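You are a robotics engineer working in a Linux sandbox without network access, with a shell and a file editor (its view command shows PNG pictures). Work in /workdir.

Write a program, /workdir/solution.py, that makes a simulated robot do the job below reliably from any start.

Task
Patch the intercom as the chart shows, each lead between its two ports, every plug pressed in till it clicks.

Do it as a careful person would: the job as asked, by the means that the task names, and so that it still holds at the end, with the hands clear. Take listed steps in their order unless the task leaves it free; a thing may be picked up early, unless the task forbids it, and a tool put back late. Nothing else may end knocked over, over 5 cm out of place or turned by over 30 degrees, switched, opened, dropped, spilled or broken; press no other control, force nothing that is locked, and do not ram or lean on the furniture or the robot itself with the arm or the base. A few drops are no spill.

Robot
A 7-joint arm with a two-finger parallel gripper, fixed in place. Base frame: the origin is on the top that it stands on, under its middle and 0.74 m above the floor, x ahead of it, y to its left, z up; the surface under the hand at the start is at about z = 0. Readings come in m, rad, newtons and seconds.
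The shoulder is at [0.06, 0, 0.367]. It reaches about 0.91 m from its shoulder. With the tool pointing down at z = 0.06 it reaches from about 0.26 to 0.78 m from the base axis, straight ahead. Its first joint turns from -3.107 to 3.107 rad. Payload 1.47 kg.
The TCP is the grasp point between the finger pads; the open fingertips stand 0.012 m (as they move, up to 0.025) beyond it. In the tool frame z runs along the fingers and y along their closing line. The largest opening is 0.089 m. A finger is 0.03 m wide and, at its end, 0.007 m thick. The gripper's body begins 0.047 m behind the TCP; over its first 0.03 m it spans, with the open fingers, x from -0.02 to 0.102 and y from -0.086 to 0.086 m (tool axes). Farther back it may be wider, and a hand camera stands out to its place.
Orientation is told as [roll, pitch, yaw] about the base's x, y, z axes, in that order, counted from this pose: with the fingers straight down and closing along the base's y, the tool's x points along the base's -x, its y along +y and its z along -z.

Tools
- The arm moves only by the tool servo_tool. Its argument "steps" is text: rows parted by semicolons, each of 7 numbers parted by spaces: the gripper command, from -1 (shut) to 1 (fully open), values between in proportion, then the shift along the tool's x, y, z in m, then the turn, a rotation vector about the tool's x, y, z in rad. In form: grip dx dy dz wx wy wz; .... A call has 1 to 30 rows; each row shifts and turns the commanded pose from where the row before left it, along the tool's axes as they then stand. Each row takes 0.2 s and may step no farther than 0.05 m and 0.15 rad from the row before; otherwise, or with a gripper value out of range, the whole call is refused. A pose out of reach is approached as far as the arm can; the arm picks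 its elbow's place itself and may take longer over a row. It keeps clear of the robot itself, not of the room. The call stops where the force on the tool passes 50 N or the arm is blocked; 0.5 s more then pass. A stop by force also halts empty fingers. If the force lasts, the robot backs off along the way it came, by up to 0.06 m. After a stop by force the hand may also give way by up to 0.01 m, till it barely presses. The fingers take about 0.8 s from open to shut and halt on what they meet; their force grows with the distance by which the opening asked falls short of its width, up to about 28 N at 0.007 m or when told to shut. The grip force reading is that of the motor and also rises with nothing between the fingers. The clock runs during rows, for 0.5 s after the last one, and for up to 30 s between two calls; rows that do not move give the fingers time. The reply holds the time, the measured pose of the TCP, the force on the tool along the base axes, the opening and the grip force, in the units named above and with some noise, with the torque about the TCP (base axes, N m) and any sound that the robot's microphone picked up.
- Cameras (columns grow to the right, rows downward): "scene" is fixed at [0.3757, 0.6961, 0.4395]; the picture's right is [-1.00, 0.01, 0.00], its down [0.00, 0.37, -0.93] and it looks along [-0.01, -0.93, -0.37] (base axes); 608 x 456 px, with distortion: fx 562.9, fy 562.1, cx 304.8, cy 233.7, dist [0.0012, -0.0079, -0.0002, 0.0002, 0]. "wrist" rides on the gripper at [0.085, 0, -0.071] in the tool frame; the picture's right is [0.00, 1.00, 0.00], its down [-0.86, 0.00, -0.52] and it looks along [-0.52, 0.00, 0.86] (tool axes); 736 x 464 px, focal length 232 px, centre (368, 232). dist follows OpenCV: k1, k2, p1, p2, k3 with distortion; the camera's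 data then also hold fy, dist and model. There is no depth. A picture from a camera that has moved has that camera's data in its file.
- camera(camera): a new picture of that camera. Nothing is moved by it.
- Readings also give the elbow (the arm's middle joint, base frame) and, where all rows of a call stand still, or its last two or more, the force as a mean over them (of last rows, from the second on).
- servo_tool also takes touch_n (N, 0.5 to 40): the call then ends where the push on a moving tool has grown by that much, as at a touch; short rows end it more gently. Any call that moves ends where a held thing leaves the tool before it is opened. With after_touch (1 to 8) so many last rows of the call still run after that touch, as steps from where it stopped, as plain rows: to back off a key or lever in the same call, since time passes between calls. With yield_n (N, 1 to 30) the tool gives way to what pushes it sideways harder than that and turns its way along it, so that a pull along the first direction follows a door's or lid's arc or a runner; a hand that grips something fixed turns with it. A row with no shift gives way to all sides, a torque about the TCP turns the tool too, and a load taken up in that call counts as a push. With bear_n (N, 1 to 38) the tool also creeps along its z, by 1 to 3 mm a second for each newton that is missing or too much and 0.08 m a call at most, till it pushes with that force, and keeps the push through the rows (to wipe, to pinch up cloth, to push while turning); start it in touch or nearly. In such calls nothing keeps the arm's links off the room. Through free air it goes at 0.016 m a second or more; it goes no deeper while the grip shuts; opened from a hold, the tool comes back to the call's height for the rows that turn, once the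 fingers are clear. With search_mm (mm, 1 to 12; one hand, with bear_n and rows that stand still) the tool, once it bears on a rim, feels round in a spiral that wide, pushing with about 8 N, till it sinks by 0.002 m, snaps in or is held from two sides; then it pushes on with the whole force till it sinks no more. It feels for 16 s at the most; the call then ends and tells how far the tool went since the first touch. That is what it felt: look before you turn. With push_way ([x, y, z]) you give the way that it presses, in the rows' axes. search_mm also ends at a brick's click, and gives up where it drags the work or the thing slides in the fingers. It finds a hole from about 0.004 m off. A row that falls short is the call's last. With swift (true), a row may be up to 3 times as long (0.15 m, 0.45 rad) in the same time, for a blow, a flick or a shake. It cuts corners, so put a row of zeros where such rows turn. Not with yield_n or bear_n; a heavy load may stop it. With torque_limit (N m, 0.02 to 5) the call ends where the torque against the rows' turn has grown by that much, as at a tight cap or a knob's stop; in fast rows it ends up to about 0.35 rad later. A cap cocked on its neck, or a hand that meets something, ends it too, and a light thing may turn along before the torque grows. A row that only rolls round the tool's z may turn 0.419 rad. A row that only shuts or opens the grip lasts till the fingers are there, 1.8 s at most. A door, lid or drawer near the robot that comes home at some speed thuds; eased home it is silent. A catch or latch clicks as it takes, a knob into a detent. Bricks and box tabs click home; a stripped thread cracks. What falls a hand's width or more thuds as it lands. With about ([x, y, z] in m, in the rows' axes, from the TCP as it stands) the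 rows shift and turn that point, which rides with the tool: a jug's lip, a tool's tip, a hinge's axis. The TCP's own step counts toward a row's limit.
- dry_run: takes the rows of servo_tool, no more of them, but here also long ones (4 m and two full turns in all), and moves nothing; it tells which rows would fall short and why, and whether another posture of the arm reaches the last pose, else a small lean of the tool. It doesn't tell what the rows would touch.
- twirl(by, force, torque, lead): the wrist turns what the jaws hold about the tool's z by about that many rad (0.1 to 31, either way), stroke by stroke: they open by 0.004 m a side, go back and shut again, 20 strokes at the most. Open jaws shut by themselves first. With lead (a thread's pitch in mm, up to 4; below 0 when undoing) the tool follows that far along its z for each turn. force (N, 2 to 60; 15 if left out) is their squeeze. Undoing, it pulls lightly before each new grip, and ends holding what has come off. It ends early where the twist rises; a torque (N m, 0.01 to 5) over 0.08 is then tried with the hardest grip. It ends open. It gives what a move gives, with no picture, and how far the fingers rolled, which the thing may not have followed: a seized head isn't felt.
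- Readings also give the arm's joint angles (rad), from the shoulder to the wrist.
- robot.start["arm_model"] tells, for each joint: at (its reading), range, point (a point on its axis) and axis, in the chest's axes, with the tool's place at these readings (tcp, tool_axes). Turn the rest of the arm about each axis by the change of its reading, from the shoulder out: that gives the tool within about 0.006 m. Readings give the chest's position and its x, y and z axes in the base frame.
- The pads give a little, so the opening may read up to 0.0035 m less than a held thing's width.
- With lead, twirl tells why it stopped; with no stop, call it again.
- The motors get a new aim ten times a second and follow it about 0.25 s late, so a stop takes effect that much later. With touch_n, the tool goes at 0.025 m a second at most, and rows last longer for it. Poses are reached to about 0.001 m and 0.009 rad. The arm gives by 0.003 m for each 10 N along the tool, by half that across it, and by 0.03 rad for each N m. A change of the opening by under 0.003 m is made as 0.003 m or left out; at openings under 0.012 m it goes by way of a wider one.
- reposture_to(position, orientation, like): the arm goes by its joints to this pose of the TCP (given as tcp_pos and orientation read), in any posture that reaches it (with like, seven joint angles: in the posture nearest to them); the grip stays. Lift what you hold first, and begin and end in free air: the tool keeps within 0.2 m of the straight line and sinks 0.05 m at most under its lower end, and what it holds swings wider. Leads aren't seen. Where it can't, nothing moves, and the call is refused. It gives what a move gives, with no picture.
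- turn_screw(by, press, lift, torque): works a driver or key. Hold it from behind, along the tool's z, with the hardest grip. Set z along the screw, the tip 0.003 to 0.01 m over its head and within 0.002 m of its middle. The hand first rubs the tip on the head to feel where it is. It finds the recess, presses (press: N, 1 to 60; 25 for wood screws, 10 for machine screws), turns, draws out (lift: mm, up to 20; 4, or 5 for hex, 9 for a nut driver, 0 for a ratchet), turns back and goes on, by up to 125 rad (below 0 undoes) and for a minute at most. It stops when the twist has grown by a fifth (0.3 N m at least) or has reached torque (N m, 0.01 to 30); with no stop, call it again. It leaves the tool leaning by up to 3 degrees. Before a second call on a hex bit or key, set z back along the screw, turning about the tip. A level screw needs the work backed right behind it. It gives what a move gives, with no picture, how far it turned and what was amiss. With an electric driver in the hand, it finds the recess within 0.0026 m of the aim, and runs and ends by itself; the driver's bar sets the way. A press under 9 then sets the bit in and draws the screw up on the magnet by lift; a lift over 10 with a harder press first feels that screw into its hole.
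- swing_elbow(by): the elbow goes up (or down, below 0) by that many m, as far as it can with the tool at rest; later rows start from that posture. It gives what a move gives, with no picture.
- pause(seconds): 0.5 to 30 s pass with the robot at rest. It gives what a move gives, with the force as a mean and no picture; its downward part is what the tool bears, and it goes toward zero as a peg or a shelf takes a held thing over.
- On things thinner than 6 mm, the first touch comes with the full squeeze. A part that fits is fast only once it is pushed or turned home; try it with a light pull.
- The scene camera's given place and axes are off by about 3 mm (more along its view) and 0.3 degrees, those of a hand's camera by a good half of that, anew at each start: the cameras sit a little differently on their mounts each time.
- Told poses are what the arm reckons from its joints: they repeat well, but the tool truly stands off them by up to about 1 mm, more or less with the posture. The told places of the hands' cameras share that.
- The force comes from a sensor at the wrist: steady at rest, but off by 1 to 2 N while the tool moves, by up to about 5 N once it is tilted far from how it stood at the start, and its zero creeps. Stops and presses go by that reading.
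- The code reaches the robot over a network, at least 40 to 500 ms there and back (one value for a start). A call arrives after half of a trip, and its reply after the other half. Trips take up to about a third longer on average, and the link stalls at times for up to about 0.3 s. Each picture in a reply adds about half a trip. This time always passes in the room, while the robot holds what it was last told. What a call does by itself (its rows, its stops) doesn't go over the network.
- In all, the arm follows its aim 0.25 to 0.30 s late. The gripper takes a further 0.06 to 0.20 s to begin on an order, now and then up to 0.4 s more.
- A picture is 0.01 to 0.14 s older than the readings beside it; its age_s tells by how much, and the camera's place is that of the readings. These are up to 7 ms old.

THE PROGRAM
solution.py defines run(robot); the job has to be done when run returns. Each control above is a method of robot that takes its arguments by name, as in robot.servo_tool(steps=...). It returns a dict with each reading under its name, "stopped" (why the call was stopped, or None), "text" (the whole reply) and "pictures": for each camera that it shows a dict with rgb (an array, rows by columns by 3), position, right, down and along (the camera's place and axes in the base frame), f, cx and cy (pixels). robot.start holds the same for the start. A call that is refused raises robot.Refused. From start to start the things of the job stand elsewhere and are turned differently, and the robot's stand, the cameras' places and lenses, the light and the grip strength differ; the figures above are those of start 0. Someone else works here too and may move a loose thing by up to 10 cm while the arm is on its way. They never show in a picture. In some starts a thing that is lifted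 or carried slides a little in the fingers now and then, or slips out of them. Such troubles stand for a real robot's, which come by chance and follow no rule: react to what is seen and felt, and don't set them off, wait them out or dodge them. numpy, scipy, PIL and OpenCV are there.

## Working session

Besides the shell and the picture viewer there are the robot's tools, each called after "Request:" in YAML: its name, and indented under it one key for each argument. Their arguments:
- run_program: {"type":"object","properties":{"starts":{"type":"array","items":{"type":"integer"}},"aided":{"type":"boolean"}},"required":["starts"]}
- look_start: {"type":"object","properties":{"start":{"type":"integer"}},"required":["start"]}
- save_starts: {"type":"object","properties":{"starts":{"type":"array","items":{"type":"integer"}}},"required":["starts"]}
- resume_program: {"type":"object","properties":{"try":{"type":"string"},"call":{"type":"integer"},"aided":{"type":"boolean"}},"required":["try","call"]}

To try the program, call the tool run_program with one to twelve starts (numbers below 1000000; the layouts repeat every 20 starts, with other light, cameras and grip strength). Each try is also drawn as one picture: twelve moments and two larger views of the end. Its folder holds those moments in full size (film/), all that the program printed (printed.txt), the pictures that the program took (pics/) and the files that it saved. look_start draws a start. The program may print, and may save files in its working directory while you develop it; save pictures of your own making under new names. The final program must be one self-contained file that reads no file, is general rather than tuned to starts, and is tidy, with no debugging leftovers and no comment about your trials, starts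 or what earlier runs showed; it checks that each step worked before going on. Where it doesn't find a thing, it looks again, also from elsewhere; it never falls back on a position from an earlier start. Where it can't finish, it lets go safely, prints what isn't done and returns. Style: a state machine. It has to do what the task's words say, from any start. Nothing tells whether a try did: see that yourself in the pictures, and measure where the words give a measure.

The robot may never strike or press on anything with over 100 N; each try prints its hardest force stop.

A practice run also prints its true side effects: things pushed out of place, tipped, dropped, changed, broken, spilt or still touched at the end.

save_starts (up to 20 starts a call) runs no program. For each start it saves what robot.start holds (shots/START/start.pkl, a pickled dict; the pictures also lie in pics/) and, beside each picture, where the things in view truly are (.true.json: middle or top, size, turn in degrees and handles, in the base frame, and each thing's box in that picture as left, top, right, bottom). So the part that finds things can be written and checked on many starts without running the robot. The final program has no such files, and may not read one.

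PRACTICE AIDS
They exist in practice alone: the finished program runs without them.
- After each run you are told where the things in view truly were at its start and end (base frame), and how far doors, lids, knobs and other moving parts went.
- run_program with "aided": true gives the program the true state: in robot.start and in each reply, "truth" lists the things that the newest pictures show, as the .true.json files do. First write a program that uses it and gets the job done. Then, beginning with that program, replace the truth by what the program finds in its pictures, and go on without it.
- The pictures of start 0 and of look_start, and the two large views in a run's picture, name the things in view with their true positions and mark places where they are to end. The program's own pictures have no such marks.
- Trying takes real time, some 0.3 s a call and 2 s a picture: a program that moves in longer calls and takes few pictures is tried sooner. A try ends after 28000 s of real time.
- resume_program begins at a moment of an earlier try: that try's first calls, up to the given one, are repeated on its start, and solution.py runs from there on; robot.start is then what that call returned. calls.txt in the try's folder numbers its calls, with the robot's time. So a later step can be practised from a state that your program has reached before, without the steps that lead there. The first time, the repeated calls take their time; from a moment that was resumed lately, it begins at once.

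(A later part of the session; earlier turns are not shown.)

```bash
cd /workdir && cat src/a_geometry.py src/b_hand.py src/c_view.py
```

```text
"""Patches the intercom as its chart shows.

The wrist camera finds the two port boxes and reads the chart. Each plug is then located from
several views, gripped at a slant, stood upright in the fingers against a wall of a box, and pressed
into its port till it clicks. Lengths are in metres, angles in radians.
"""
import collections
import copy
import enum
import functools
import itertools

import cv2
import numpy as np
from scipy import ndimage
from scipy.optimize import least_squares, linear_sum_assignment
from scipy.sparse.csgraph import dijkstra
from scipy.spatial.transform import Rotation

UP = np.array([0.0, 0.0, 1.0])
TOOL_AT_ZERO = np.diag([-1.0, 1.0, -1.0])


# ---------------------------------------------------------------------------------------- geometry

def unit(v):
    v = np.asarray(v, float)
    return v / np.maximum(np.linalg.norm(v, axis=-1, keepdims=True), 1e-12)


def turn(vector):
    return Rotation.from_rotvec(vector).as_matrix()


def turn_between(a, b):
    """Rotation vector, in the axes of a, that takes the orientation a to b."""
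    return Rotation.from_matrix(a.T @ b).as_rotvec()


def heading(angle):
    return np.array([np.cos(angle), np.sin(angle), 0.0])


def bearing(v):
    return float(np.arctan2(v[1], v[0]))


def wrap(angle):
    return (angle + np.pi) % (2 * np.pi) - np.pi


def grid(*axes):
    return np.array(list(itertools.product(*axes)), float)


def tool_axes(nose, back, slant):
    """Tool orientation whose fingers stand `slant` off a plug's nose, the camera on the side `back`."""
    z = np.cos(slant) * nose - np.sin(slant) * back
    x = np.sin(slant) * nose + np.cos(slant) * back
    return np.column_stack([x, np.cross(z, x), z])


def pointing_down(yaw, lean=0.0):
    """Fingers down and the camera toward `yaw`; a lean above zero lowers the camera."""
    return tool_axes(-UP, heading(yaw), lean)


def yaw_of(tools):
    """The turn about the vertical that is in tool orientations, whatever their lean."""
    quaternion = Rotation.from_matrix(tools @ pointing_down(0).T).as_quat()
    return wrap(2 * np.arctan2(quaternion[..., 2], quaternion[..., 3]))


def at_height(pose, height):
    return np.array([*pose[0][:2], height]), pose[1]


def stacked(poses):
    """The positions and the orientations of poses as two arrays."""
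    return tuple(np.array(part) for part in zip(*poses))


class Block:
    """A cuboid: its middle, its axes as columns and its half sizes."""

    def __init__(self, middle, axes, half):
        self.middle, self.axes, self.half = np.asarray(middle, float), axes, np.asarray(half, float)

    def point(self, local):
        return self.middle + np.asarray(local, float) @ self.axes.T

    def local(self, points):
        return (points - self.middle) @ self.axes

    def corners(self):
        return self.point(grid(*[(-h, h) for h in self.half]))

    def distance(self, points):
        beyond = np.abs(self.local(points)) - self.half
        return np.linalg.norm(np.maximum(beyond, 0), axis=-1) + np.minimum(beyond.max(-1), 0)

    def entry(self, origin, rays):
        """How far along each ray it enters the block; infinite where it misses."""
        start, way = self.local(origin), rays @ self.axes
        way = np.where(np.abs(way) < 1e-9, 1e-9, way)
        a, b = (-self.half - start) / way, (self.half - start) / way
        near, far = np.minimum(a, b).max(-1), np.maximum(a, b).min(-1)
        return np.where((near < far) & (near > 0), near, np.inf)


def best_of(score, guesses, spread, rounds=8, count=300, shrink=0.65):
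    """Raises score(rows of parameters) by ever narrower random search from the best guesses."""
    random = np.random.default_rng(0)
    guesses = np.atleast_2d(np.asarray(guesses, float))
    values, spread = score(guesses), np.asarray(spread, float)
    for _ in range(rounds):
        elite = np.argsort(-values)[:max(1, count // 25)]
        trials = guesses[random.choice(elite, count)] + spread * random.normal(size=(count, len(spread)))
        guesses = np.vstack([guesses[elite], trials])
        values = np.concatenate([values[elite], score(trials)])
        spread = spread * shrink
    return guesses[np.argmax(values)], float(values.max())


# ------------------------------------------------------------------------------------ hand and arm

FULL_OPENING = 0.089
FINGER_HALF_WIDTH = 0.015
FINGER_REACH = 0.025


def hand_parts(opening):
    """The hand as convex pieces in the tool frame: six of the fingers, then body, cap and camera."""
    inner = opening / 2
    joint_y = inner + 0.026
    joint_z = np.sqrt(0.055 ** 2 - (joint_y - 0.035) ** 2) - 0.091
    tip = joint_z + 0.061

    def prism(outline):
        return np.array([[side * x, y, z] for x, y, z in outline for side in (-1, 1)])

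    finger = [
        prism([(.015, inner, tip), (.015, inner + .007, tip), (.016, inner + .009, tip - .02),
               (.016, inner + .012, tip - .045), (.016, inner, tip - .045)]),
        prism([(.012, inner + .004, tip - .036), (.012, inner + .018, tip - .036), (.01, joint_y + .008, joint_z + .004),
               (.01, joint_y + .008, joint_z - .006), (.012, inner + .004, joint_z - .006)]),
        prism([(.01, joint_y + .008, joint_z + .004), (.008, joint_y + .02, joint_z - .012), (.008, .048, -.085),
               (.012, .012, -.08), (.012, inner + .004, joint_z)])]
    body = np.array([[sx * x, sy * y, z] for x, y, z in [(.024, .044, -.045), (.032, .046, -.09), (.036, .036, -.15)]
                     for sx in (-1, 1) for sy in (-1, 1)])
    cap = grid((-.059, -.036), (-.02, .02), (-.078, -.122))
    camera = np.array([[x, y, z] for x, z in [(.099, -.063), (.113, -.085), (.085, -.102), (.072, -.079)]
                       for y in (-.016, .016)])
    return finger + [part * [1, -1, 1] for part in finger] + [body, cap, camera]


@functools.lru_cache
def hand_cloud(opening):
    """Points all over the hand and the wrist, and how far each is to keep from things."""
    points, margins = [], []
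    for index, part in enumerate(hand_parts(opening)):
        finger_end = index in (0, 3)
        cell = 0.008 if finger_end else 0.014
        spread = np.array([a + (b - a) * t for a, b in itertools.combinations(part, 2) for t in np.linspace(0, 1, 9)])
        spread = np.vstack([part, spread[np.unique(np.round(spread / cell), axis=0, return_index=True)[1]]])
        points.append(spread)
        margins.append(np.full(len(spread), 0.002 if finger_end else 0.006))
    points.append(grid([0], [0], np.arange(-0.29, -0.15, 0.02)))
    margins.append(np.full(len(points[-1]), 0.052))
    return np.vstack(points), np.concatenate(margins)


class Chain:
    """The arm's joints: which poses it reaches with the elbow on top, and at which angles."""

    def __init__(self, start):
        model, chest = start["arm_model"], np.array(start["chest axes"], float)
        self.at, self.limits = np.array(model["at"], float), np.array(model["range"], float)
        self.points = np.array(model["point"]) @ chest + start["chest position"]
        self.tcp = np.array(model["tcp"]) @ chest + start["chest position"]
        self.axes = unit(np.array(model["axis"]) @ chest)
        self.tool = Rotation.from_matrix((np.array(model["tool_axes"]) @ chest).T).as_matrix()
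        self.foot = self.points[0] * [1, 1, 0]

    def forward(self, angles):
        """TCP, tool axes, joint points and joint axes for rows of joint angles."""
        rotation, shift = np.tile(np.eye(3), (len(angles), 1, 1)), np.zeros((len(angles), 3))
        points, axes = [], []
        for point, axis, angle in zip(self.points, self.axes, (angles - self.at).T):
            points.append(rotation @ point + shift)
            axes.append(rotation @ axis)
            rotation = rotation @ turn(angle[:, None] * axis)
            shift = points[-1] - rotation @ point
        return rotation @ self.tcp + shift, rotation @ self.tool, np.stack(points, 1), np.stack(axes, 1)

    def roll(self, positions, tools):
        """Roughly the last joint's angle at poses."""
        out = positions - 0.25 * tools[..., 2] - self.foot
        return wrap(np.arctan2(out[..., 1], out[..., 0]) - yaw_of(tools))

    def inverse(self, positions, tools):
        """Joint angles for poses, how far these stay inside their limits, and the joints' places."""
        out, free = positions - 0.25 * tools[:, :, 2] - self.foot, [0, 1, 3, 4, 5, 6]
        angles = np.tile([0, 0.4, 0, 2.2, 0, 0.9, 0], (len(positions), 1))
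        angles[:, 0], angles[:, 6] = np.arctan2(out[:, 1], out[:, 0]), self.roll(positions, tools)
        for _ in range(40):
            tcp, tool, points, axes = self.forward(angles)
            error = np.hstack([positions - tcp, 0.3 * Rotation.from_matrix(tools @ tool.transpose(0, 2, 1)).as_rotvec()])
            if np.abs(error).max() < 2e-4:
                break
            rates = np.concatenate([np.cross(axes, tcp[:, None] - points), 0.3 * axes], -1)[:, free]
            step = np.linalg.solve(rates @ rates.transpose(0, 2, 1) + 1e-4 * np.eye(6), rates @ error[..., None])[..., 0]
            angles[:, free] += step / np.maximum(1, np.abs(step).max(1, keepdims=True) / 0.3)
        angles[:, 6] = wrap(angles[:, 6])
        _, shoulder, _, elbow, forearm, wrist, flange = angles.T
        room = np.column_stack([angles - self.limits[:, 0], self.limits[:, 1] - angles, shoulder + 0.75, elbow - 0.55,
                                2.2 - np.abs(forearm), wrist - 0.05, 3.7 - np.abs(forearm + flange)])
        return angles, np.where(np.abs(error).max(1) < 2e-3, room.min(1), -1.0), points


class Arm:
    """The robot's controls, the pose that it was last told, and the sounds heard so far."""

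    def __init__(self, robot):
        self.robot, self.chain, self.grip = robot, Chain(robot.start), 1.0
        self.clicks = self.pops = 0
        self.note(robot.start)
        self.aim = self.position, self.axes

    def note(self, reply):
        self.reply, self.position = reply, np.array(reply["tcp_pos"], float)
        self.axes = Rotation.from_euler("xyz", reply["orientation"]).as_matrix() @ TOOL_AT_ZERO
        self.opening, self.force = reply["gripper_width"], np.array(reply["wrist_force"], float)
        self.angles = np.array(reply["joint angles"], float)
        heard = str(reply.get("heard"))
        self.clicks += "snap" in heard or "click" in heard
        self.pops += "pop" in heard

    def rows(self, poses, step, swivel):
        """Rows from the aim through the poses, each with the pose at which it ends."""
        (position, axes), rows = self.aim, []
        for goal, goal_axes in poses:
            shift, twist = goal - position, turn_between(axes, goal_axes)
            count = int(np.ceil(max(np.linalg.norm(shift) / step, np.linalg.norm(twist) / swivel, 1) - 1e-6))
            for _ in range(count):
                row = [self.grip, *(shift / count @ axes), *(twist / count)]
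                position, axes = position + shift / count, axes @ turn(twist / count)
                rows.append((" ".join(f"{value:.6f}" for value in row), (position, axes)))
        return rows

    def follow(self, poses, step=0.03, swivel=0.065, **options):
        """Goes through the poses; true if nothing stopped it."""
        rows = self.rows(poses, step, swivel)
        for first in range(0, len(rows), 30):
            part = rows[first:first + 30]
            self.note(self.robot.servo_tool(steps="; ".join(text for text, _ in part), **options))
            self.aim = part[-1][1]
            give = 0.006 + 0.002 * np.linalg.norm(self.force)
            astray = np.linalg.norm(self.position - self.aim[0]) > give or np.linalg.norm(turn_between(self.axes, self.aim[1])) > 0.08
            if self.reply["stopped"] or astray or "bear_n" in options:
                self.aim = self.position, self.axes
                return False
        return True

    def shift(self, by, **options):
        return self.follow([(self.aim[0] + by, self.aim[1])], **options)

    def rest(self):
        """Stands still, so that the force is read as a mean; that force."""
        self.follow([self.aim] * 3)
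        return self.force

    def felt_something(self):
        """Whether the last move was ended by a force or by the loss of what was held."""
        return any(word in (self.reply["stopped"] or "") for word in ("force", "left", "blocked"))

    def set_jaws(self, opening):
        """The opening for the moves to come."""
        self.grip = float(np.clip(2 * opening / FULL_OPENING - 1, -1, 1))

    def jaws(self, opening):
        self.set_jaws(opening)
        return self.follow([self.aim])

    def bear_down(self, force, **options):
        """Creeps straight down till it pushes with a force."""
        self.follow([self.aim] * (3 if options else 10), bear_n=force, push_way=(-UP @ self.aim[1]).tolist(), **options)

    def reposture(self, pose, like):
        """Goes by the joints to a pose, in the posture nearest to the given one."""
        orientation = Rotation.from_matrix(pose[1] @ TOOL_AT_ZERO).as_euler("xyz")
        try:
            self.note(self.robot.reposture_to(position=pose[0].tolist(), orientation=orientation.tolist(),
                                              like=np.clip(like, *self.chain.limits.T).tolist()))
        except self.robot.Refused:
            return False
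        self.aim = self.position, self.axes
        return not self.reply["stopped"]

    def swing(self, postures, pose):
        """Goes by the joints through postures, of which the last is given more exactly as a pose."""
        stops = np.vstack([np.linspace(a, b, 2 + int(abs(b[0] - a[0]) / 0.9))[1:] for a, b in zip([self.angles, *postures], postures)])
        poses = list(zip(*self.chain.forward(stops)[:2]))
        return all(self.reposture(*stop) for stop in zip(poses[:-1] + [pose], stops))

    def picture(self):
        reply = self.robot.camera(camera="wrist")
        if "tcp_pos" in reply:
            self.note(reply)
        return View(reply["pictures"]["wrist"], self.position, self.axes, self.opening)


# ---------------------------------------------------------------------------------------- pictures

# Hue (degrees), the hue's leeway and the saturation from which a pixel counts as of that colour.
COLOURS = {"red": (356, 15, 0.40), "orange": (23, 12, 0.46), "yellow": (49, 14, 0.44),
           "green": (135, 45, 0.27), "blue": (222, 22, 0.40)}


def ramp(value, width):
    return np.clip(0.5 + value / width, 0, 1)


class View:
    """One picture of the wrist camera."""

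    def __init__(self, picture, tcp, axes, opening):
        self.rgb = np.asarray(picture["rgb"])[..., :3].astype(np.float32)
        self.grey = self.rgb.mean(-1)
        self.f, self.centre = picture["f"], np.array([picture["cx"], picture["cy"]])
        self.told_position = np.array(picture["position"], float)
        self.told_axes = Rotation.from_matrix(np.array([picture[k] for k in ("right", "down", "along")]).T).as_matrix()
        self.tcp, self.tool = tcp, axes
        self.remount(np.zeros(6))
        covered = np.zeros(self.grey.shape, np.uint8)
        for part in hand_parts(opening)[:7]:
            pixels, depth = self.project(tcp + part @ axes.T)
            pixels = pixels[depth > 0.008]
            cv2.fillConvexPoly(covered, cv2.convexHull(np.clip(pixels, -4000, 4000).astype(np.int32)), 1)
        self.hand = covered
        self.clear = 1 - cv2.dilate(covered, np.ones((13, 13), np.uint8)).astype(np.float32)

    def remount(self, mount):
        """Corrects the told pose by the camera's shift and turn on its mount."""
        self.position = self.told_position + self.told_axes @ mount[:3]
        self.axes = self.told_axes @ turn(mount[3:])

    def project(self, points):
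        local = (points - self.position) @ self.axes
        depth = local[..., 2]
        return self.centre + self.f * local[..., :2] / np.maximum(depth, 1e-3)[..., None], depth

    def rays(self, pixels):
        plane = (np.asarray(pixels, float) - self.centre) / self.f
        return np.concatenate([plane, np.ones_like(plane[..., :1])], -1) @ self.axes.T

    def sample(self, image, points):
        """Values of an image at an array (rows, columns, 3) of points; zero outside of it."""
        pixels = np.clip(self.project(points)[0], -10, 5000).astype(np.float32)
        return cv2.remap(image, pixels, None, cv2.INTER_LINEAR)

    def pick(self, image, points):
        """Values of an image at the pixels nearest to any number of points; zero outside of it."""
        pixels, depth = self.project(points)
        column, row = np.clip(np.round(pixels) + 1, 0, np.array(image.shape[::-1]) + 1).astype(int).T
        return np.pad(image, 1)[row, column] * (depth > 0.01)

    def flatten(self, image, corner, column_step, row_step, size):
        """The image as it lies on a plane: pixel (column, row) is at corner plus so many steps."""
        lens = np.array([[self.f, 0, self.centre[0]], [0, self.f, self.centre[1]], [0, 0, 1]])
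        mapping = lens @ self.axes.T @ np.column_stack([column_step, row_step, corner - self.position])
        flat = cv2.warpPerspective(image, mapping, size, flags=cv2.INTER_LINEAR | cv2.WARP_INVERSE_MAP)
        flat[mapping[2, 0] * np.arange(size[0]) + mapping[2, 1] * np.arange(size[1])[:, None] + mapping[2, 2] < 0.01] = 0
        return flat

    def sort_colours(self, white):
        """Works out how much each pixel is of each lead's colour."""
        balanced = cv2.GaussianBlur(self.rgb, (0, 0), 0.6) * (white.mean() / white).astype(np.float32)
        hue, saturation, value = cv2.split(cv2.cvtColor(balanced, cv2.COLOR_RGB2HSV))
        saturation = saturation * value / (value + 10)
        self.colour = {}
        for name, (middle, leeway, least) in COLOURS.items():
            off = np.abs((hue - middle + 180) % 360 - 180)
            self.colour[name] = ramp(leeway - off, 6) * ramp(saturation - least, 0.24) * ramp(value - 16, 12)
        self.coloured = np.maximum.reduce(list(self.colour.values()))
```

```bash
cd /workdir && cat src/d_site.py src/e_room.py
```

```text
# -------------------------------------------------------------------------------- the two port boxes

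ROW_SPACING = 0.14
PORT_OFFSETS = np.array([0.10, 0.05, 0.0, -0.05, -0.10])


class Box(Block):
    """A port box. Its x points away from the robot, its y along the row of ports to the left."""

    def __init__(self, pose, name):
        depth, self.height = {"room": (0.09, 0.030), "exchange": (0.10, 0.055)}[name]
        super().__init__([pose[0], pose[1], self.height / 2], turn(pose[2] * UP), [depth / 2, 0.135, self.height / 2])
        self.pose, self.name = np.array(pose, float), name
        self.ports = self.point([[0, y, self.height / 2] for y in PORT_OFFSETS])

    def lid(self, view, image, cell, reach):
        """The top as seen from above, far side up, `reach` (along x, y) either way from its middle."""
        size = tuple(2 * int(round(r / cell)) + 1 for r in reach[::-1])
        corner = self.point([reach[0], reach[1], self.height / 2])
        return view.flatten(image, corner, -cell * self.axes[:, 1], -cell * self.axes[:, 0], size)


def placed(poses, points):
    """Points given in a frame on the table, for each row (x, y, yaw) of poses of that frame."""
    c, s = np.cos(poses[:, 2:3]), np.sin(poses[:, 2:3])
    x, y, z = np.asarray(points, float).T
    return np.stack([poses[:, :1] + c * x - s * y, poses[:, 1:2] + s * x + c * y, z + 0 * c], -1)


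def find_boxes(views):
    """Rough poses of the pale box and the dark one behind it, told by the row of holes, or None."""
    cell, size, corner = 0.003, (380, 560), np.array([-0.3, -0.84, 0.03])
    plane = (corner, cell * heading(0), cell * heading(np.pi / 2), size)
    levels = [np.log(view.grey + 8) for view in views]
    seen = np.array([view.flatten(view.clear, *plane) > 0.99 for view in views])
    flat = np.array([view.flatten(level, *plane) for view, level in zip(views, levels)])
    dips = np.array([cv2.morphologyEx(image, cv2.MORPH_BLACKHAT, np.ones((7, 7))) for image in flat])
    share = (seen / np.maximum(seen.sum(0), 1)).astype(np.float32)
    dip = cv2.GaussianBlur((np.minimum(dips, 0.9) * share).sum(0), (0, 0), 1.0)
    level = cv2.blur((flat * share).sum(0), (11, 11))

    yaws, scores = np.radians(np.arange(-120, 121, 2)), []
    for yaw in yaws:
        def moved(image, deep, offsets):
            shifts = [-(deep * heading(yaw) + along * heading(yaw + np.pi / 2))[:2] / cell for along in offsets]
            return np.array([cv2.warpAffine(image, np.column_stack([np.eye(2), shift]), size) for shift in shifts])

        row = moved(dip, 0, PORT_OFFSETS)
        labels = moved(dip, -0.02, PORT_OFFSETS).mean(0)
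        blank = moved(dip, 0, PORT_OFFSETS[1:] + 0.025).mean(0) + moved(dip, 0.02, PORT_OFFSETS[1:]).mean(0)
        darker = level - moved(level, ROW_SPACING, PORT_OFFSETS[1:4]).mean(0)
        scores.append(row.mean(0) + row.min(0) + np.minimum(labels, 0.2) - blank + 0.2 * np.clip(darker, -1, 0.7))
    scores, peaks = np.array(scores), []
    for _ in range(8):
        peaks.append(np.unravel_index(np.argmax(scores), scores.shape))
        scores[tuple(slice(max(i - 4, 0), i + 5) for i in peaks[-1])] = -np.inf

    around = np.array([[0, 0], [.002, .003], [-.002, -.003], [.002, -.003], [-.002, .003],
                       [.009, 0], [-.008, 0], [0, .011], [0, -.011], [.008, .008], [.008, -.008]])
    spots = np.array([[dx, y + dy, 0.03] for y in PORT_OFFSETS for dx, dy in around])

    def holes(poses):
        points, total, count = placed(poses, spots), 0, 0
        for view, level in zip(views, levels):
            value = view.sample(level, points).reshape(len(poses), 5, -1)
            seen = view.sample(view.clear, points).reshape(len(poses), 5, -1).min(-1) > 0.99
            contrast = (value[..., 5:].mean(-1) + value[..., 5:].min(-1)) / 2 - value[..., :5].mean(-1)
            total, count = total + seen * np.clip(contrast, 0, 1.2), count + seen
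        contrast = total / np.maximum(count, 1)
        return (contrast.mean(-1) + contrast.min(-1)) / 2

    fits = [best_of(holes, [corner[0] + col * cell, corner[1] + row * cell, yaws[k]], [.002, .002, .015], 5)
            for k, row, col in peaks]
    pose, contrast = max(fits, key=lambda fit: fit[1])
    if contrast < 0.3:
        return None
    return [Box(pose, "room"), Box(pose + ROW_SPACING * heading(pose[2]), "exchange")]


def sight_holes(view, box):
    """Pixels at which the view shows the box's holes, by port."""
    cell, reach, search = 0.0004, (0.016, 0.12), 15
    x, y = np.meshgrid(np.arange(-25, 26) * cell, np.arange(-20, 21) * cell)
    hole = ramp(0.0063 - np.abs(x), cell) * ramp(0.0044 - np.abs(y), cell)
    rim = ramp(0.0071 - np.abs(x), cell) * ramp(0.0052 - np.abs(y), cell) - hole
    drawn = 1 - hole - 0.45 * rim if box.name == "room" else rim - 0.1 * hole
    drawn = cv2.GaussianBlur(drawn.astype(np.float32), (0, 0), 2.0)
    lid, clear = (box.lid(view, image, cell, reach) for image in (view.grey, view.clear))
    likeness = cv2.copyMakeBorder(cv2.matchTemplate(lid, drawn, cv2.TM_CCOEFF_NORMED), 20, 20, 25, 25, cv2.BORDER_CONSTANT)
    found = {}
    for port, offset in enumerate(PORT_OFFSETS):
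        top, left = round(reach[0] / cell) - search, round((reach[1] - offset) / cell) - search
        window = likeness[top:top + 2 * search + 1, left:left + 2 * search + 1]
        row, col = np.unravel_index(np.argmax(window), window.shape)
        inside = 0 < row < 2 * search and 0 < col < 2 * search
        if inside and window[row, col] > 0.6 and clear[top + row, left + col] > 0.99:
            down, right = (np.array([row, col]) - search) + [
                (b - a) / (2 * (2 * m - a - b) + 1e-9) for a, m, b in (window[row - 1:row + 2, col], window[row, col - 1:col + 2])]
            found[port] = view.project(box.point([-down * cell, offset - right * cell, box.height / 2]))[0]
    return found


def survey_boxes(views, boxes):
    """Fits both boxes and the camera's seat on its mount to the holes; None if they do not tally."""
    names, mount = [box.name for box in boxes], np.zeros(6)
    for _ in range(2):
        sights = [(view, b, port, pixel) for view in views for b, box in enumerate(boxes)
                  for port, pixel in sight_holes(view, box).items()]
        if len({(b, port) for _, b, port, _ in sights}) < 10:
            return None
        start = np.concatenate([mount] + [box.pose for box in boxes])

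        def misses(values):
            fitted = [Box(pose, name) for pose, name in zip(values[6:].reshape(2, 3), names)]
            for view in views:
                view.remount(values[:6])
            pixels = [(view.project(fitted[b].ports[port])[0] - pixel) / 0.3 for view, b, port, pixel in sights]
            return np.concatenate(pixels + [values[:3] / 0.002, values[3:6] / 0.004])

        fit = least_squares(misses, start, loss="soft_l1", x_scale=0.001)
        mount, boxes = fit.x[:6], [Box(pose, name) for pose, name in zip(fit.x[6:].reshape(2, 3), names)]
        if np.median(np.abs(misses(fit.x))) > 2.5:
            return None
    return boxes, mount


# --------------------------------------------------------------------------------------- the chart

CHART_LEAN = np.radians(30)
CHART_ROWS = 0.201 - 0.0445 * np.arange(5)
CHART_PLUGS = (0.124, -0.058)
CHART_LABELS = {"exchange": 0.164, "room": -0.094}


def on_chart(left, up):
    """A point of the chart's face, in a frame at the middle of its lower edge."""
    return [up * np.sin(CHART_LEAN), left, up * np.cos(CHART_LEAN)]


CHART_MARKS = np.array([on_chart(left, up) for up in CHART_ROWS for left in CHART_PLUGS])


def chart_match(views, poses):
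    """How well the plugs drawn on a chart at each pose fall on colour, and their borders beside it."""
    inner = [on_chart(left, up) for left in (-.006, .006) for up in (-.004, .004)]
    outer = [on_chart(left, up) for left, up in ((0, .013), (0, -.013), (.014, .007), (-.014, -.007))]
    points = placed(poses, (CHART_MARKS[:, None] + (inner + outer)).reshape(-1, 3))
    face = placed(poses * [0, 0, 1], [[-np.cos(CHART_LEAN), 0, np.sin(CHART_LEAN)]])
    total, count = 0, 0
    for view in views:
        colour = view.sample(view.coloured, points).reshape(len(poses), -1, 2, 4).mean(-1)
        facing = np.clip((unit(view.position - points[:, ::8]) * face).sum(-1) / 0.6, 0, 1) ** 2
        seen = facing * view.sample(view.clear, points[:, ::8])
        total, count = total + (seen * (colour[..., 0] - colour[..., 1])).sum(1), count + seen.sum(1)
    return total / np.maximum(count, 7)


def find_chart(views, exchange):
    """Pose (x, y, yaw) of the chart behind the exchange, or None."""
    tries = grid(np.arange(0.03, 0.26, 0.008), np.arange(-0.3, 0.3, 0.016), np.radians(np.arange(-32, 33, 4)))
    poses = np.column_stack([exchange.point(tries * [1, 1, 0])[:, :2], exchange.pose[2] + tries[:, 2]])
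    middles = placed(poses, CHART_MARKS)
    rough = sum(view.sample(cv2.blur(view.coloured, (7, 7)), middles).sum(1) for view in views)
    pose, match = best_of(lambda rows: chart_match(views, rows), poses[np.argsort(-rough)[:200]], [.005, .005, .03])
    return pose if match > 0.45 else None


def glyph(view, middle, right, up, size):
    """The character printed round `middle`, cut out and brought to one height; None if not plain."""
    cell, pixels = size / 32, 52
    plane = (middle + (up - right) * cell * pixels / 2, right * cell, -up * cell, (pixels, pixels))
    if view.flatten(view.clear * (1 - view.coloured), *plane)[8:-8, 10:-10].min() < 0.5:
        return None
    patch = view.flatten(view.grey, *plane)
    ink = np.abs(patch - np.median(patch))
    full = np.percentile(ink[8:-8, 10:-10], 96)
    labels, count = ndimage.label(ink > 0.5 * full)
    if full < 12 or not count:
        return None
    mark = labels == 1 + np.argmax(np.bincount(labels[8:-8, 10:-10].ravel(), minlength=count + 1)[1:])
    rows, cols = np.nonzero(mark)
    height = np.ptp(rows) + 1
    if not 26 <= height <= 39 or np.ptp(cols) > 40:
        return None
    scale = 24 / height
    move = [[scale, 0, 16 - scale * (cols.min() + cols.max()) / 2], [0, scale, 16 - scale * (rows.min() + rows.max()) / 2]]
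    shape = cv2.GaussianBlur(cv2.warpAffine(mark.astype(np.float32), np.array(move), (33, 33)), (0, 0), 1.0)
    return unit((shape - shape.mean()).ravel())


def read_chart(views, pose, boxes):
    """For each colour the port in either box whose label the chart gives; None if in doubt."""
    marks = placed(pose[None], CHART_MARKS)
    strength = np.array([sum(view.sample(view.colour[name], marks) for view in views).reshape(5, -1).sum(1)
                         for name in COLOURS])
    _, row_of = linear_sum_assignment(-strength)
    if (strength.argmax(0)[row_of] != np.arange(5)).any():
        return None
    axes = turn(pose[2] * UP)

    def mean_glyph(*place):
        shapes = [shape for shape in (glyph(view, *place) for view in views) if shape is not None]
        return unit(np.mean(shapes, 0)) if shapes else np.zeros(33 * 33)

    wiring = {name: [] for name in COLOURS}
    for box in boxes:
        labels = [mean_glyph(port - 0.022 * box.axes[:, 0], -box.axes[:, 1], box.axes[:, 0], 0.017) for port in box.ports]
        places = placed(pose[None], [on_chart(CHART_LABELS[box.name], up + 0.007) for up in CHART_ROWS])[0]
        written = [mean_glyph(place, -axes[:, 1], axes @ on_chart(0, 1), 0.026) for place in places]
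        likeness = np.array(written) @ np.array(labels).T
        rows, ports = linear_sum_assignment(-likeness)
        if likeness[rows, ports].min() < 0.7 or (likeness.argmax(1) != ports).any():
            return None
        for name, row in zip(COLOURS, row_of):
            wiring[name].append(int(ports[row]))
    return wiring


# ------------------------------------------------------------------------- what the hand must avoid

STAND = [Block([-0.105, 0.043, 0.085], np.eye(3), [0.245, 0.174, 0.015]),
         Block([0.03, 0, 0.035], np.eye(3), [0.11, 0.08, 0.035])]
WALL_BEHIND = 0.33
LOOKING_OPENING = 0.03
TETHER = 0.27
# Half sizes of the space over the boxes that cables take: most of them, and their standing loops too.
CABLES, LOOPS = (0.13, 0.16, 0.115), (0.15, 0.2, 0.17)
# High postures for detours; a joint given as nan goes on as it would without the detour.
DRAWN_IN = np.array([np.nan, -0.49, 0, 2.46, 0, 1.17, np.nan])
UPPER_ARM_UPRIGHT = np.array([np.nan, 0, np.nan, 1.9, 0, 1.2, np.nan])


class Site:
    """The table and what stands on it, as far as it is known."""

    def __init__(self, chain):
        self.chain, self.boxes, self.chart = chain, [], None
        self.seated = {}

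    def chart_blocks(self):
        if self.chart is None:
            return []
        foot, axes = self.chart * [1, 1, 0], turn(self.chart[2] * UP)
        return [Block(foot + axes @ on_chart(0, 0.152), axes @ turn([0, CHART_LEAN, 0]), [0.002, 0.21, 0.153]),
                Block(foot + axes @ [0.097, 0, 0], axes, [0.097, 0.21, 0.003])]

    def opaque(self):
        return self.boxes + STAND + self.chart_blocks()[:1]

    def first_hit(self, origin, rays):
        """How far along each ray it meets the table or something opaque."""
        table = origin[2] / np.maximum(-rays[:, 2], 1e-3)
        return np.minimum.reduce([table] + [block.entry(origin, rays) for block in self.opaque()])

    def hidden(self, origin, points, slack):
        """Whether something opaque stands before each point, by more than the slack."""
        distance, rays = np.linalg.norm(points - origin, axis=1), unit(points - origin)
        return np.any([block.entry(origin, rays) < distance - slack for block in self.opaque()], 0)

    def seated_blocks(self, colour=None):
        return [Block(self.boxes[b].ports[port], self.boxes[b].axes, [0.007, 0.008, 0.038])
                for (b, port), lead in self.seated.items() if colour in (None, lead)]

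    def tall_things(self):
        """Blocks that the arm's links could touch, each with a margin."""
        if self.chart is None:
            return [(Block([0, 0, 0], np.eye(3), [2, 2, 0.27]), 0)]
        exchange = self.boxes[1]
        wall = Block(exchange.point([WALL_BEHIND + 0.2, 0, 0]), exchange.axes, [0.2, 1.5, 1.5])
        return [(self.chart_blocks()[0], 0.007), (wall, 0.005)]

    def obstacles(self, above=None):
        """Blocks with margins; with `above`, also that space over the boxes and a layer over the table."""
        found = self.tall_things() + [(block, 0.003) for block in STAND + self.chart_blocks()[1:]]
        found.append((Block(self.chain.foot + 0.27 * UP, np.eye(3), [0, 0, 0.15]), 0.066))
        for box in self.boxes:
            found += [(box, 0), (Block(box.middle * [1, 1, 0], box.axes, [0.012, 0.156, 0.007]), 0)]
        found += [(block, 0) for block in self.seated_blocks()]
        if above:
            found.append((Block([0, 0, 0], np.eye(3), [2, 2, 0.04]), 0))
            if self.boxes:
                found.append((Block(self.between_boxes(), self.boxes[0].axes, above if self.seated else (*CABLES[:2], 0.065)), 0))
        return found

    def between_boxes(self):
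        return (self.boxes[0].middle + self.boxes[1].middle) / 2 * [1, 1, 0]

    def clearance(self, positions, tools, cloud, above=None):
        """For each pose of the tool, how much room is left beyond the margins."""
        local, margins = cloud
        points = positions[:, None] + local @ tools.transpose(0, 2, 1)
        room = (points[..., 2] - np.maximum(margins - 0.002, 0)).min(1) + 0.0003
        for block, margin in self.obstacles(above):
            near = block.distance(points[:, ::8]).min(1) < margin + 0.09
            if near.any():
                room[near] = np.minimum(room[near], (block.distance(points[near]) - margins).min(1) - margin)
        return room

    def links_clear(self, joints, spare):
        """Whether the forearm and the wrist keep off everything, for rows of the joints' places."""
        links = np.stack([joints[:, 5], joints[:, 6], (joints[:, 3] + 2 * joints[:, 5]) / 3], 1)
        return np.all([block.distance(links).min(1) > min(margin, 0.035) + spare for block, margin in self.obstacles()], 0)

    def reachable(self, positions, tools, spare=0.04):
        """Whether the arm reaches each pose with its links clear, and its joint angles there."""
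        angles, room, joints = self.chain.inverse(positions, tools)
        return (room > spare) & self.links_clear(joints, 0.06), angles

    def levels(self, pose, cloud, above=CABLES):
        """The heights, from the pose's own up, at which the hand over it is clear of the cables."""
        heights = pose[0][2] + np.arange(0, 0.3, 0.01)
        positions = np.array([[*pose[0][:2], height] for height in heights])
        return heights[self.clearance(positions, np.tile(pose[1], (len(heights), 1, 1)), cloud, above) > -0.001]

    def swing_is_clear(self, postures, cloud, above=CABLES):
        """Whether nothing is in the way of the joints going evenly from each posture to the next."""
        angles = np.vstack([np.linspace(a, b, 2 + int(np.abs((b - a) * [3, 3, 2, 2, 1, 1, 1]).max() / 0.15))
                            for a, b in zip(postures, postures[1:])])
        positions, tools, joints, _ = self.chain.forward(angles)
        allowed = min(self.clearance(positions[:1], tools[:1], cloud)[0], 0) - 0.006
        return self.links_clear(joints[1:], 0.045).all() and self.clearance(positions, tools, cloud, above).min() > allowed

    def swing(self, start, goal, above):
        """Postures that take the empty hand from a posture to a pose or to over it, and where they end; or None."""
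        cloud = hand_cloud(LOOKING_OPENING)
        poses = [at_height(goal, height) for height in self.levels(goal, cloud, above)[:17:4]]
        good, ends = self.reachable(*stacked(poses), 0.02) if poses else ([], [])
        detours = [(), ((DRAWN_IN, 0.5),), ((DRAWN_IN, 0), (DRAWN_IN, 1)), ((UPPER_ARM_UPRIGHT, 0),)]
        for _, index, number in sorted((index + 2.5 * number, index, number) for index in np.flatnonzero(good) for number in range(4)):
            postures = [np.where(np.isnan(shape), start + t * (ends[index] - start), shape) for shape, t in detours[number]]
            if self.swing_is_clear([start, *postures, ends[index]], cloud, above):
                return [*postures, ends[index]], poses[index]
        return None

    def crossing(self, start, goal, sweep, bulge):
        """Poses along an arc round the robot, with the hand turning by `sweep`."""
        (a, a_axes), (b, b_axes), foot = start, goal, self.chain.foot
        yaws = yaw_of(a_axes), yaw_of(b_axes)
        leans = [turn_between(pointing_down(yaw), axes) for yaw, axes in zip(yaws, (a_axes, b_axes))]
        polar = np.array([[np.linalg.norm((p - foot)[:2]), bearing(p - foot), p[2]] for p in (a, b)])
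        count = 2 + int(max((np.linalg.norm(b - a) + 2 * abs(bulge)) / 0.03, abs(sweep) / 0.125,
                            np.linalg.norm(leans[1] - leans[0]) / 0.125))
        poses = []
        for t in np.linspace(0, 1, count)[1:]:
            radius, angle, z = polar[0] + t * (polar[1] - polar[0])
            poses.append((foot + (radius + bulge * np.sin(np.pi * t)) * heading(angle) + z * UP,
                          pointing_down(yaws[0] + t * sweep) @ turn(leans[0] + t * (leans[1] - leans[0]))))
        return poses

    def carriage(self, start, goal, cloud, last_joint, anchor, extra_height):
        """Poses that take what is held up from start and across to over the goal without a touch, or None."""
        short, lifted = wrap(yaw_of(goal[1]) - yaw_of(start[1])), at_height(start, start[0][2] + 0.03)
        upright = start[0], pointing_down(yaw_of(start[1]))
        ways = grid((0, 0.03, 0.06, 0.1, 0.15, 0.22), (short, short - np.copysign(2 * np.pi, short)), (0, 0.06, -0.08), (0, 1))
        lowest = [self.levels(pose, cloud)[:1] for pose in (upright, start, goal)]
        slack = None if anchor is None else max(np.linalg.norm(start[0] - anchor) + 0.015, TETHER + 0.04)
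        for more, sweep, bulge, leaning in ways[np.argsort(np.abs(ways) @ [1, 0.01, 0.5, 0.07])]:
            if not len(lowest[int(leaning)]) or not len(lowest[2]):
                continue
            heights = np.array([max(lowest[int(leaning)][0], lifted[0][2]), lowest[2][0]]) + extra_height
            heights = np.maximum(heights, heights.min() + more)
            top = at_height(start if leaning else upright, heights[0])
            rise, across = self.crossing(lifted, top, 0, 0), self.crossing(top, at_height(goal, heights[1]), sweep, bulge)
            positions, tools = stacked(rise + across)
            if slack is not None and np.linalg.norm(positions - anchor, axis=1).max() > slack:
                continue
            if min(self.clearance(*stacked(rise), cloud).min(), self.clearance(*stacked(across), cloud, CABLES).min()) < -0.003:
                continue
            good, angles = self.reachable(positions, tools, -0.09)
            if good.all() and np.abs(np.diff(angles[:, 6], prepend=last_joint)).max() < 2.5:
                return [lifted] + rise + across
        return None

    def viewpoints(self, target, distance, half_size, now, earlier=(), toward=None, yaw=None):
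        """Poses of the tool from which the camera sees the target past the fingers, the best first."""
        yaw, free = (yaw_of(now[1]), True) if yaw is None else (yaw, False)
        options = grid(np.radians(np.arange(0, 360, 30)), np.radians([36, 24, 8]),
                       yaw + np.radians([0, -30, 30, -60, 60, -90, 90, -135, 135, 180]), [1, 1.15, 1.35, 1.6, 2])
        azimuth, off, yaws, factor = options.T
        sight = np.column_stack([np.sin(off) * np.cos(yaw + azimuth), np.sin(off) * np.sin(yaw + azimuth), np.cos(off)])
        ahead = np.arctan2(-sight[:, 0] * np.cos(yaws) - sight[:, 1] * np.sin(yaws), sight[:, 2])
        leeway = np.maximum(0.4 - half_size / (distance * factor), 0)
        lean = np.clip(0, -ahead - 0.19 - leeway, -ahead - 0.19 + leeway)
        tools = turn(yaws[:, None] * UP) @ turn(lean[:, None] * [0, 1, 0]) @ pointing_down(0)
        cameras = target + sight * distance * factor[:, None]
        positions = cameras - tools @ [0.085, 0, -0.071]
        cost = 1.5 * (factor - 1) + 0.3 * np.abs(yaws - yaw) + 0.3 * np.abs(lean) - 0.6 * off
        cost += 0.5 * np.linalg.norm(positions - now[0], axis=1)
        cost += 0.1 * free * np.abs(self.chain.roll(positions, tools) - self.chain.roll(*now))
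        for position in earlier:
            cost += 2.0 * np.maximum(0, 1 - np.arccos(np.clip(sight @ unit(position - target), -1, 1))) ** 2
        if toward is not None:
            cost += 3.0 * np.linalg.norm(sight - toward, axis=1)
        for block in self.opaque():
            cost += 2.0 * np.isfinite(block.entry(target + 0.006 * sight, sight))
        cloud, order = hand_cloud(LOOKING_OPENING), np.argsort(cost)
        for chunk in np.array_split(order, len(order) // 60):
            chunk = chunk[self.clearance(positions[chunk], tools[chunk], cloud, LOOPS) > 0]
            if len(chunk):
                for index in chunk[self.reachable(positions[chunk], tools[chunk], 0.12)[0]]:
                    yield positions[index], tools[index]
```

```bash
cd /workdir && cat src/f_plugs.py
```

```text
# ------------------------------------------------------------------------------------ plugs and cables

NOSE_LENGTH = 0.014
BODY_MIDDLE = -0.0125
BODY_HALF = np.array([0.008, 0.007, 0.0125])
CABLE_RADIUS = 0.0022
PIVOT_BEHIND, PIVOT_ABOVE = 0.019, 0.003


class Plug:
    """A plug's pose: the origin is where its nose leaves the body, z along the nose, x across the wide side."""

    def __init__(self, origin, axes):
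        self.origin, self.axes, self.nose = origin, axes, axes[:, 2]
        self.middle, self.tip = origin + BODY_MIDDLE * self.nose, origin + NOSE_LENGTH * self.nose
        self.block = Block(origin - 0.0105 * self.nose, axes, [0.008, 0.007, 0.0245])

    def carried(self, position, axes):
        """The plug that is at this pose in a tool frame."""
        return Plug(position + axes @ self.origin, axes @ self.axes)


class Grip:
    """How a plug sits in the fingers: the point (x, z) of the tool about which it turns, its slant off the fingers
    toward the camera, whether they span its wide side, and to which side (1 or -1) it slanted when it was taken."""

    def __init__(self, pivot, slant, wide, side):
        self.pivot, self.slant, self.wide, self.side = np.asarray(pivot, float), slant, wide, side

    def plug(self):
        """The plug in the tool frame."""
        front, across, nose = turn([0, self.slant, 0]).T
        origin = np.array([self.pivot[0], 0, self.pivot[1]]) + PIVOT_BEHIND * nose - self.side * PIVOT_ABOVE * front
        return Plug(origin, np.column_stack([across, -front, nose] if self.wide else [front, across, nose]))

    def at(self, slant):
        return Grip(self.pivot, slant, self.wide, self.side)

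    def lip(self, side):
        """The edge of the nose's tip toward the camera (1) or away from it (-1), in the tool frame."""
        return self.plug().tip + side * (0.004 if self.wide else 0.0058) * turn([0, self.slant, 0])[:, 0]

    def moved(self, by):
        """The grip with the plug shifted by a vector of the tool frame."""
        return Grip(self.pivot + by[::2], self.slant, self.wide, self.side)

    def slid(self, along):
        return self.moved(along * self.plug().nose)


def cloud_with(held):
    """The hand's points and margins together with those of a plug in it."""
    points, margins = hand_cloud(0.016)
    return np.vstack([points, held.block.corners()]), np.append(margins, np.zeros(8))


def nose_axes(yaw, rise, roll):
    """Axes of plugs whose noses head toward `yaw`; with no rise and no roll they lie on a wide face."""
    lying = np.array([[0, 0, 1.0], [1, 0, 0], [0, 1, 0]])
    return Rotation.from_euler("ZYX", np.column_stack([yaw, -rise, roll])).as_matrix() @ lying


def lying_axes(yaw):
    return nose_axes([yaw], np.zeros(1), [0])[0]


class Patch:
    """The pixels of a view round a spot: their rays, how far they are of one colour, and what they count for."""

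    def __init__(self, view, colour, spot, cell, visible):
        sight = unit(spot - view.position)
        across = unit(np.cross(sight, view.axes[:, 0]))
        disc = grid(*[np.arange(-0.034, 0.0341, cell)] * 2)
        points = spot + disc[np.linalg.norm(disc, axis=1) < 0.034] @ np.array([across, np.cross(sight, across)])
        value, coloured = (view.sample(image, points[None])[0] for image in (view.colour[colour], view.coloured))
        weight = visible(view, points) * (1 - (coloured - value))
        kept = weight > 0.05
        self.camera, self.rays = view.position, unit(points[kept] - view.position).astype(np.float32)
        self.value, self.weight = value[kept], weight[kept].astype(np.float32)
        self.area, self.blur = (100 * cell) ** 2, float(max(cell, 2.0 * view.project(spot)[1] / view.f))

    def cover(self, middles, axes):
        """For each pose of a plug, how far its coloured parts and its bare nose cover each pixel."""
        offset = self.camera - (middles - BODY_MIDDLE * axes[:, :, 2])
        ways = axes.transpose(2, 0, 1)
        way, moment = ((rows.astype(np.float32) @ self.rays.T) for rows in (ways, np.cross(ways, offset)))
        (x, y, z), slope = np.abs(way), 1 / np.sqrt(1.0001 - way ** 2)

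        def part(width, height, back, front, rounding):
            middle, half = (back + front) / 2, (front - back) / 2 - rounding
            width, height = width - rounding, height - rounding
            gaps = (np.abs(moment[0] + middle * way[1]) - height * z - half * y,
                    np.abs(moment[1] - middle * way[0]) - width * z - half * x,
                    np.abs(moment[2]) - width * y - height * x)
            return ramp(rounding - np.maximum.reduce([gap * scale for gap, scale in zip(gaps, slope)]), self.blur)

        body = part(0.008, 0.007, -0.025, 0, 0.002)
        tail = np.maximum(part(0.0036, 0.0036, -0.035, -0.02, 0.0036), part(0.002, 0.002, -0.041, -0.02, 0.002))
        nose = part(0.0058, 0.004, 0, 0.014, 0.0005)
        nose = nose * np.where((offset * ways[2]).sum(1)[:, None] > 0, np.float32(1), 1 - body)
        return np.maximum(body, tail) * (1 - nose), nose

    def gain(self, middles, axes):
        """How much better a plug at each pose explains the pixels than none does, in square centimetres."""
        coloured, nose = self.cover(middles, axes)
        return (coloured @ (self.weight * (2 * self.value - 1)) - 0.5 * nose @ (self.weight * self.value)) * self.area

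    def misses(self, plug):
        return (self.cover(plug.middle[None], plug.axes[None])[0][0] - self.value) * np.sqrt(self.weight)

    def support(self, plug):
        """The area of the plug that is in sight, and the gain from it."""
        pose = plug.middle[None], plug.axes[None]
        return self.cover(*pose)[0][0] @ self.weight * self.area, self.gain(*pose)[0]


def refined(misses, start, steps):
    """Least squares from `start` over the values that have a step; the cost and the values."""
    moves = np.diag(steps)[np.flatnonzero(steps)]
    fit = least_squares(lambda change: misses(start + (change - 10) @ moves).astype(float), np.full(len(moves), 10.0),
                        diff_step=0.01, max_nfev=15)
    return fit.cost, start + (fit.x - 10) @ moves


def plug_spots(views, colour, site):
    """Points at which the views show something of this colour as thick as a plug, the likeliest first."""
    depths = [cv2.distanceTransform(np.uint8(view.colour[colour] * view.clear > 0.5), cv2.DIST_L2, 5) for view in views]
    lifts, trials, lows = np.arange(0.007, 0.09, 0.003), [], []
    for view, depth in zip(views, depths):
        pixels = np.argwhere((depth > 1.9) & (depth >= cv2.dilate(depth, np.ones((7, 7)))))[:, ::-1]
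        rays = unit(view.rays(pixels))
        reach = site.first_hit(view.position, rays)
        thick = depth[pixels[:, 1], pixels[:, 0]] / view.f * reach * (rays @ view.axes[:, 2])
        kept = (rays[:, 2] < -0.2) & (thick > 0.004)
        kept &= np.all([block.entry(view.position, rays) > reach for block in site.chart_blocks()[:1] + site.seated_blocks(colour)], 0)
        along = reach[kept, None] + lifts / rays[kept, 2:]
        trials.append((view.position + along[..., None] * rays[kept, None]).reshape(-1, 3))
        lows.append(np.tile(lifts, kept.sum()))
    points, score = np.vstack(trials), -3.0 * np.concatenate(lows)
    if not len(points):
        return []
    for view, depth in zip(views, depths):
        own, any_colour, clear, thick = (view.pick(image, points) for image in (view.colour[colour], view.coloured, view.clear, depth))
        thick = thick * view.project(points)[1] / view.f
        known = clear * (1 - (any_colour - own)) * (1 - site.hidden(view.position, points, 0.008))
        score += known * (np.clip(thick / 0.003 - 1.1, -1.1, 1.2) - 2 * ramp(thick - 0.013, 0.004))
    for block in site.seated_blocks(colour):
        score[block.distance(points) < 0.006] = -1
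    spots = []
    while len(spots) < 5 and score.max() > 0.15:
        spots.append(points[np.argmax(score)])
        score[np.linalg.norm(points - spots[-1], axis=1) < 0.014] = -1
    return spots


def fit_plug(views, colour, spot, site, taken):
    """The plug round a spot whose outline suits the views best, or None; `taken` are blocks of other plugs."""
    outline = np.vstack([grid(*[(-h, h) for h in BODY_HALF]), grid((-.0058, .0058), (-.004, .004), [0.0265])])
    hollows = np.vstack([box.ports for box in site.boxes]) - 0.007 * UP

    def visible(view, points):
        rays = unit(points - view.position)
        free = np.all([np.isinf(block.entry(view.position, rays)) for block in taken], 0)
        return view.pick(view.clear, points) * free * ~site.hidden(view.position, points, 0.012)

    def sunk(middles, axes):
        points = middles[:, None] + outline @ axes.transpose(0, 2, 1)
        height = np.minimum.reduce([points[..., 2]] + [box.distance(points) for box in site.boxes])
        tips = middles + (NOSE_LENGTH - BODY_MIDDLE) * axes[:, :, 2]
        in_port = np.linalg.norm(tips[:, None] - hollows, axis=-1).min(1) < 0.007
        height[in_port & (axes[:, 2, 2] < -0.9), 8:] = 0
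        return np.maximum(-height - 0.0005, 0)

    def score(rows):
        middles, axes = rows[:, :3], nose_axes(*rows[:, 3:].T)
        return sum(patch.gain(middles, axes) for patch in rough) - 150 * sunk(middles, axes).sum(1)

    def plug_at(row):
        axes = nose_axes(*row[3:, None])[0]
        return Plug(row[:3] - BODY_MIDDLE * axes[:, 2], axes)

    def misses(row):
        plug = plug_at(row)
        return np.concatenate([patch.misses(plug) for patch in fine] + [3000 * sunk(plug.middle[None], plug.axes[None])[0]])

    rough = [Patch(view, colour, spot, 0.002, visible) for view in views]
    turns = grid(np.radians(np.arange(0, 360, 20)), np.radians([-85, -65, -45, -20, 0, 25, 55]), np.radians([0, 45]))
    guess, gain = best_of(score, np.hstack([np.tile(spot, (len(turns), 1)), turns]), [.003, .003, .002, .2, .2, .3], 7, 150)
    if gain < 4:
        return None
    fine = [Patch(view, colour, guess[:3], 0.0009, visible) for view in views]
    fits = [refined(misses, guess + [0, 0, 0, 0, 0, roll], [.001, .001, .001, .05, .05, .1]) for roll in (0, np.pi / 2)]
    if abs(guess[4]) < 0.3 and guess[2] < 0.013:
        cost, row = refined(misses, np.array([*guess[:2], BODY_HALF[1], guess[3], 0, 0]), [.001, .001, 0, .05, 0, 0])
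        fits.append((cost - 6 * len(views), row))
    plug = plug_at(min(fits, key=lambda fit: fit[0])[1])
    areas, gains = np.array([patch.support(plug) for patch in fine]).T
    return plug if (areas > 2.5).sum() >= 2 and gains.sum() > 0.62 * areas.sum() else None


def find_plugs(views, colour, site, near):
    """The loose plugs of this colour that the views show round a point."""
    plugs, taken = [], site.seated_blocks(colour)
    for spot in plug_spots(views, colour, site):
        if len(taken) < 2 and np.linalg.norm(spot - near) < 0.08 and all(block.distance(spot) > 0.003 for block in taken):
            plug = fit_plug(views, colour, spot, site, taken)
            if plug:
                plugs.append(plug)
                taken.append(plug.block)
    return plugs


def fit_held(view, colour, grips):
    """The one of the grips at which a view shows the held plug's colour end at its nose; None if it shows no such edge."""
    contrast = []
    for grip in grips:
        side = -1 if grip.slant < -0.9 else 1
        face = grid([side * BODY_HALF[int(grip.wide)]], (-0.003, 0, 0.003), np.arange(-0.0055, 0.006, 0.001))
        points = view.tcp + (grip.plug().origin + face @ turn([0, grip.slant, 0]).T) @ view.tool.T
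        contrast.append(-2 * np.mean(view.sample(view.colour[colour], points[None])[0] * np.sign(face[:, 2])))
    return grips[np.argmax(contrast)] if max(contrast) > 0.4 else None


def shift_seen(views, colour, plug, site, ways):
    """How far along the given ways the views show the plug from where it should be; None if it is not there."""
    def visible(view, points):
        return view.pick(view.clear, points) * ~site.hidden(view.position, points, 0.012)

    def moved(amounts):
        return Plug(plug.origin + amounts @ ways, plug.axes)

    patches = [Patch(view, colour, plug.middle, 0.0009, visible) for view in views]
    _, amounts = refined(lambda row: np.concatenate([patch.misses(moved(row)) for patch in patches] + [row / 0.003]),
                         np.zeros(len(ways)), [0.001] * len(ways))
    area, gain = np.sum([patch.support(moved(amounts)) for patch in patches], 0)
    return amounts if gain >= 0.4 * area else None


def clutter(views, site, plugs, around, reach, top):
    """By colour, the points round a place at which the views show leads besides the given plugs.

    What a pixel shows is put as low as the views allow, so that their rays do not meet in empty air."""
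    steps = np.arange(-reach, reach, 0.003)
    points = around * [1, 1, 0] + grid(steps, steps, np.arange(0.002, top, 0.003))
    for view in views:
        empty = view.pick(view.clear * (cv2.dilate(view.coloured, np.ones((3, 3))) < 0.45), points) > 0
        empty[empty] = ~site.hidden(view.position, points[empty], 0.002)
        points = points[~empty]
    points = points[np.all([block.distance(points) > 0 for block in site.opaque()], 0) &
                    np.all([block.distance(points) > 0.008 for block in site.chart_blocks()[:1]], 0)]
    shown = np.array([[view.pick(cv2.dilate(view.colour[name], np.ones((3, 3))), points) > 0.45 for name in COLOURS] for view in views])
    shown &= np.array([(view.pick(view.clear, points) > 0) & ~site.hidden(view.position, points, 0.002) for view in views])[:, None]
    lift = np.minimum.reduce([points[:, 2]] + [box.distance(points) for box in site.boxes])
    fresh, label = [np.ones(view.grey.shape, np.uint8) for view in views], np.full(len(points), -1)
    for view, image in zip(views, fresh):
        for plug in plugs:
            cv2.fillConvexPoly(image, cv2.convexHull(view.project(plug.block.corners())[0].astype(np.int32)), 0)
    screened = (lift < 0.0045) & np.any([plug.block.distance(points) < 0.01 for plug in plugs], 0)
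    for low, high in ((0, 0.0045), (0.0045, 0.015), (0.015, 0.03), (0.03, top)):
        votes = sum(seen * view.pick(image, points) for seen, view, image in zip(shown, views, fresh))
        found = (lift > low) & (lift <= high) & (votes.max(0) >= 2 - screened)
        label[found] = votes.argmax(0)[found]
        for view, image in zip(views, fresh):
            for pixel in np.round(view.project(points[found])[0]).astype(int).tolist():
                cv2.circle(image, pixel, 3, 0, -1)
    return {name: points[label == index] for index, name in enumerate(COLOURS)}


def along_cable(plug, points):
    """Points spaced along a plug's cable, each with the length of cable up to the plug and the way there."""
    nodes = np.vstack([plug.origin - 0.035 * plug.nose, points[np.unique(np.round(points / 0.011), axis=0, return_index=True)[1]]])
    gaps = np.linalg.norm(nodes[:, None] - nodes, axis=-1)
    costs, before = dijkstra(gaps + 30 * np.maximum(gaps - 0.018, 0), indices=0, return_predecessors=True)
    lengths = np.zeros(len(nodes))
    for index in np.argsort(costs)[1:]:
        lengths[index] = lengths[before[index]] + gaps[index, before[index]]
        yield nodes[index], lengths[index], nodes[before[index]] - nodes[index]


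def busy(views, site, points, width):
    """How much of any lead shows round each point in the latest view that sees it; one half where none does."""
    found = np.full(len(points), 0.5)
    for view in views:
        distance = cv2.distanceTransform(np.uint8(view.coloured < 0.5), cv2.DIST_L2, 3)
        seen = (view.pick(view.clear, points) > 0) & ~site.hidden(view.position, points, 0.004)
        apart = view.pick(distance, points) * view.project(points)[1] / view.f
        found[seen] = np.clip(1 - apart / width, 0, 1)[seen]
    return found
```

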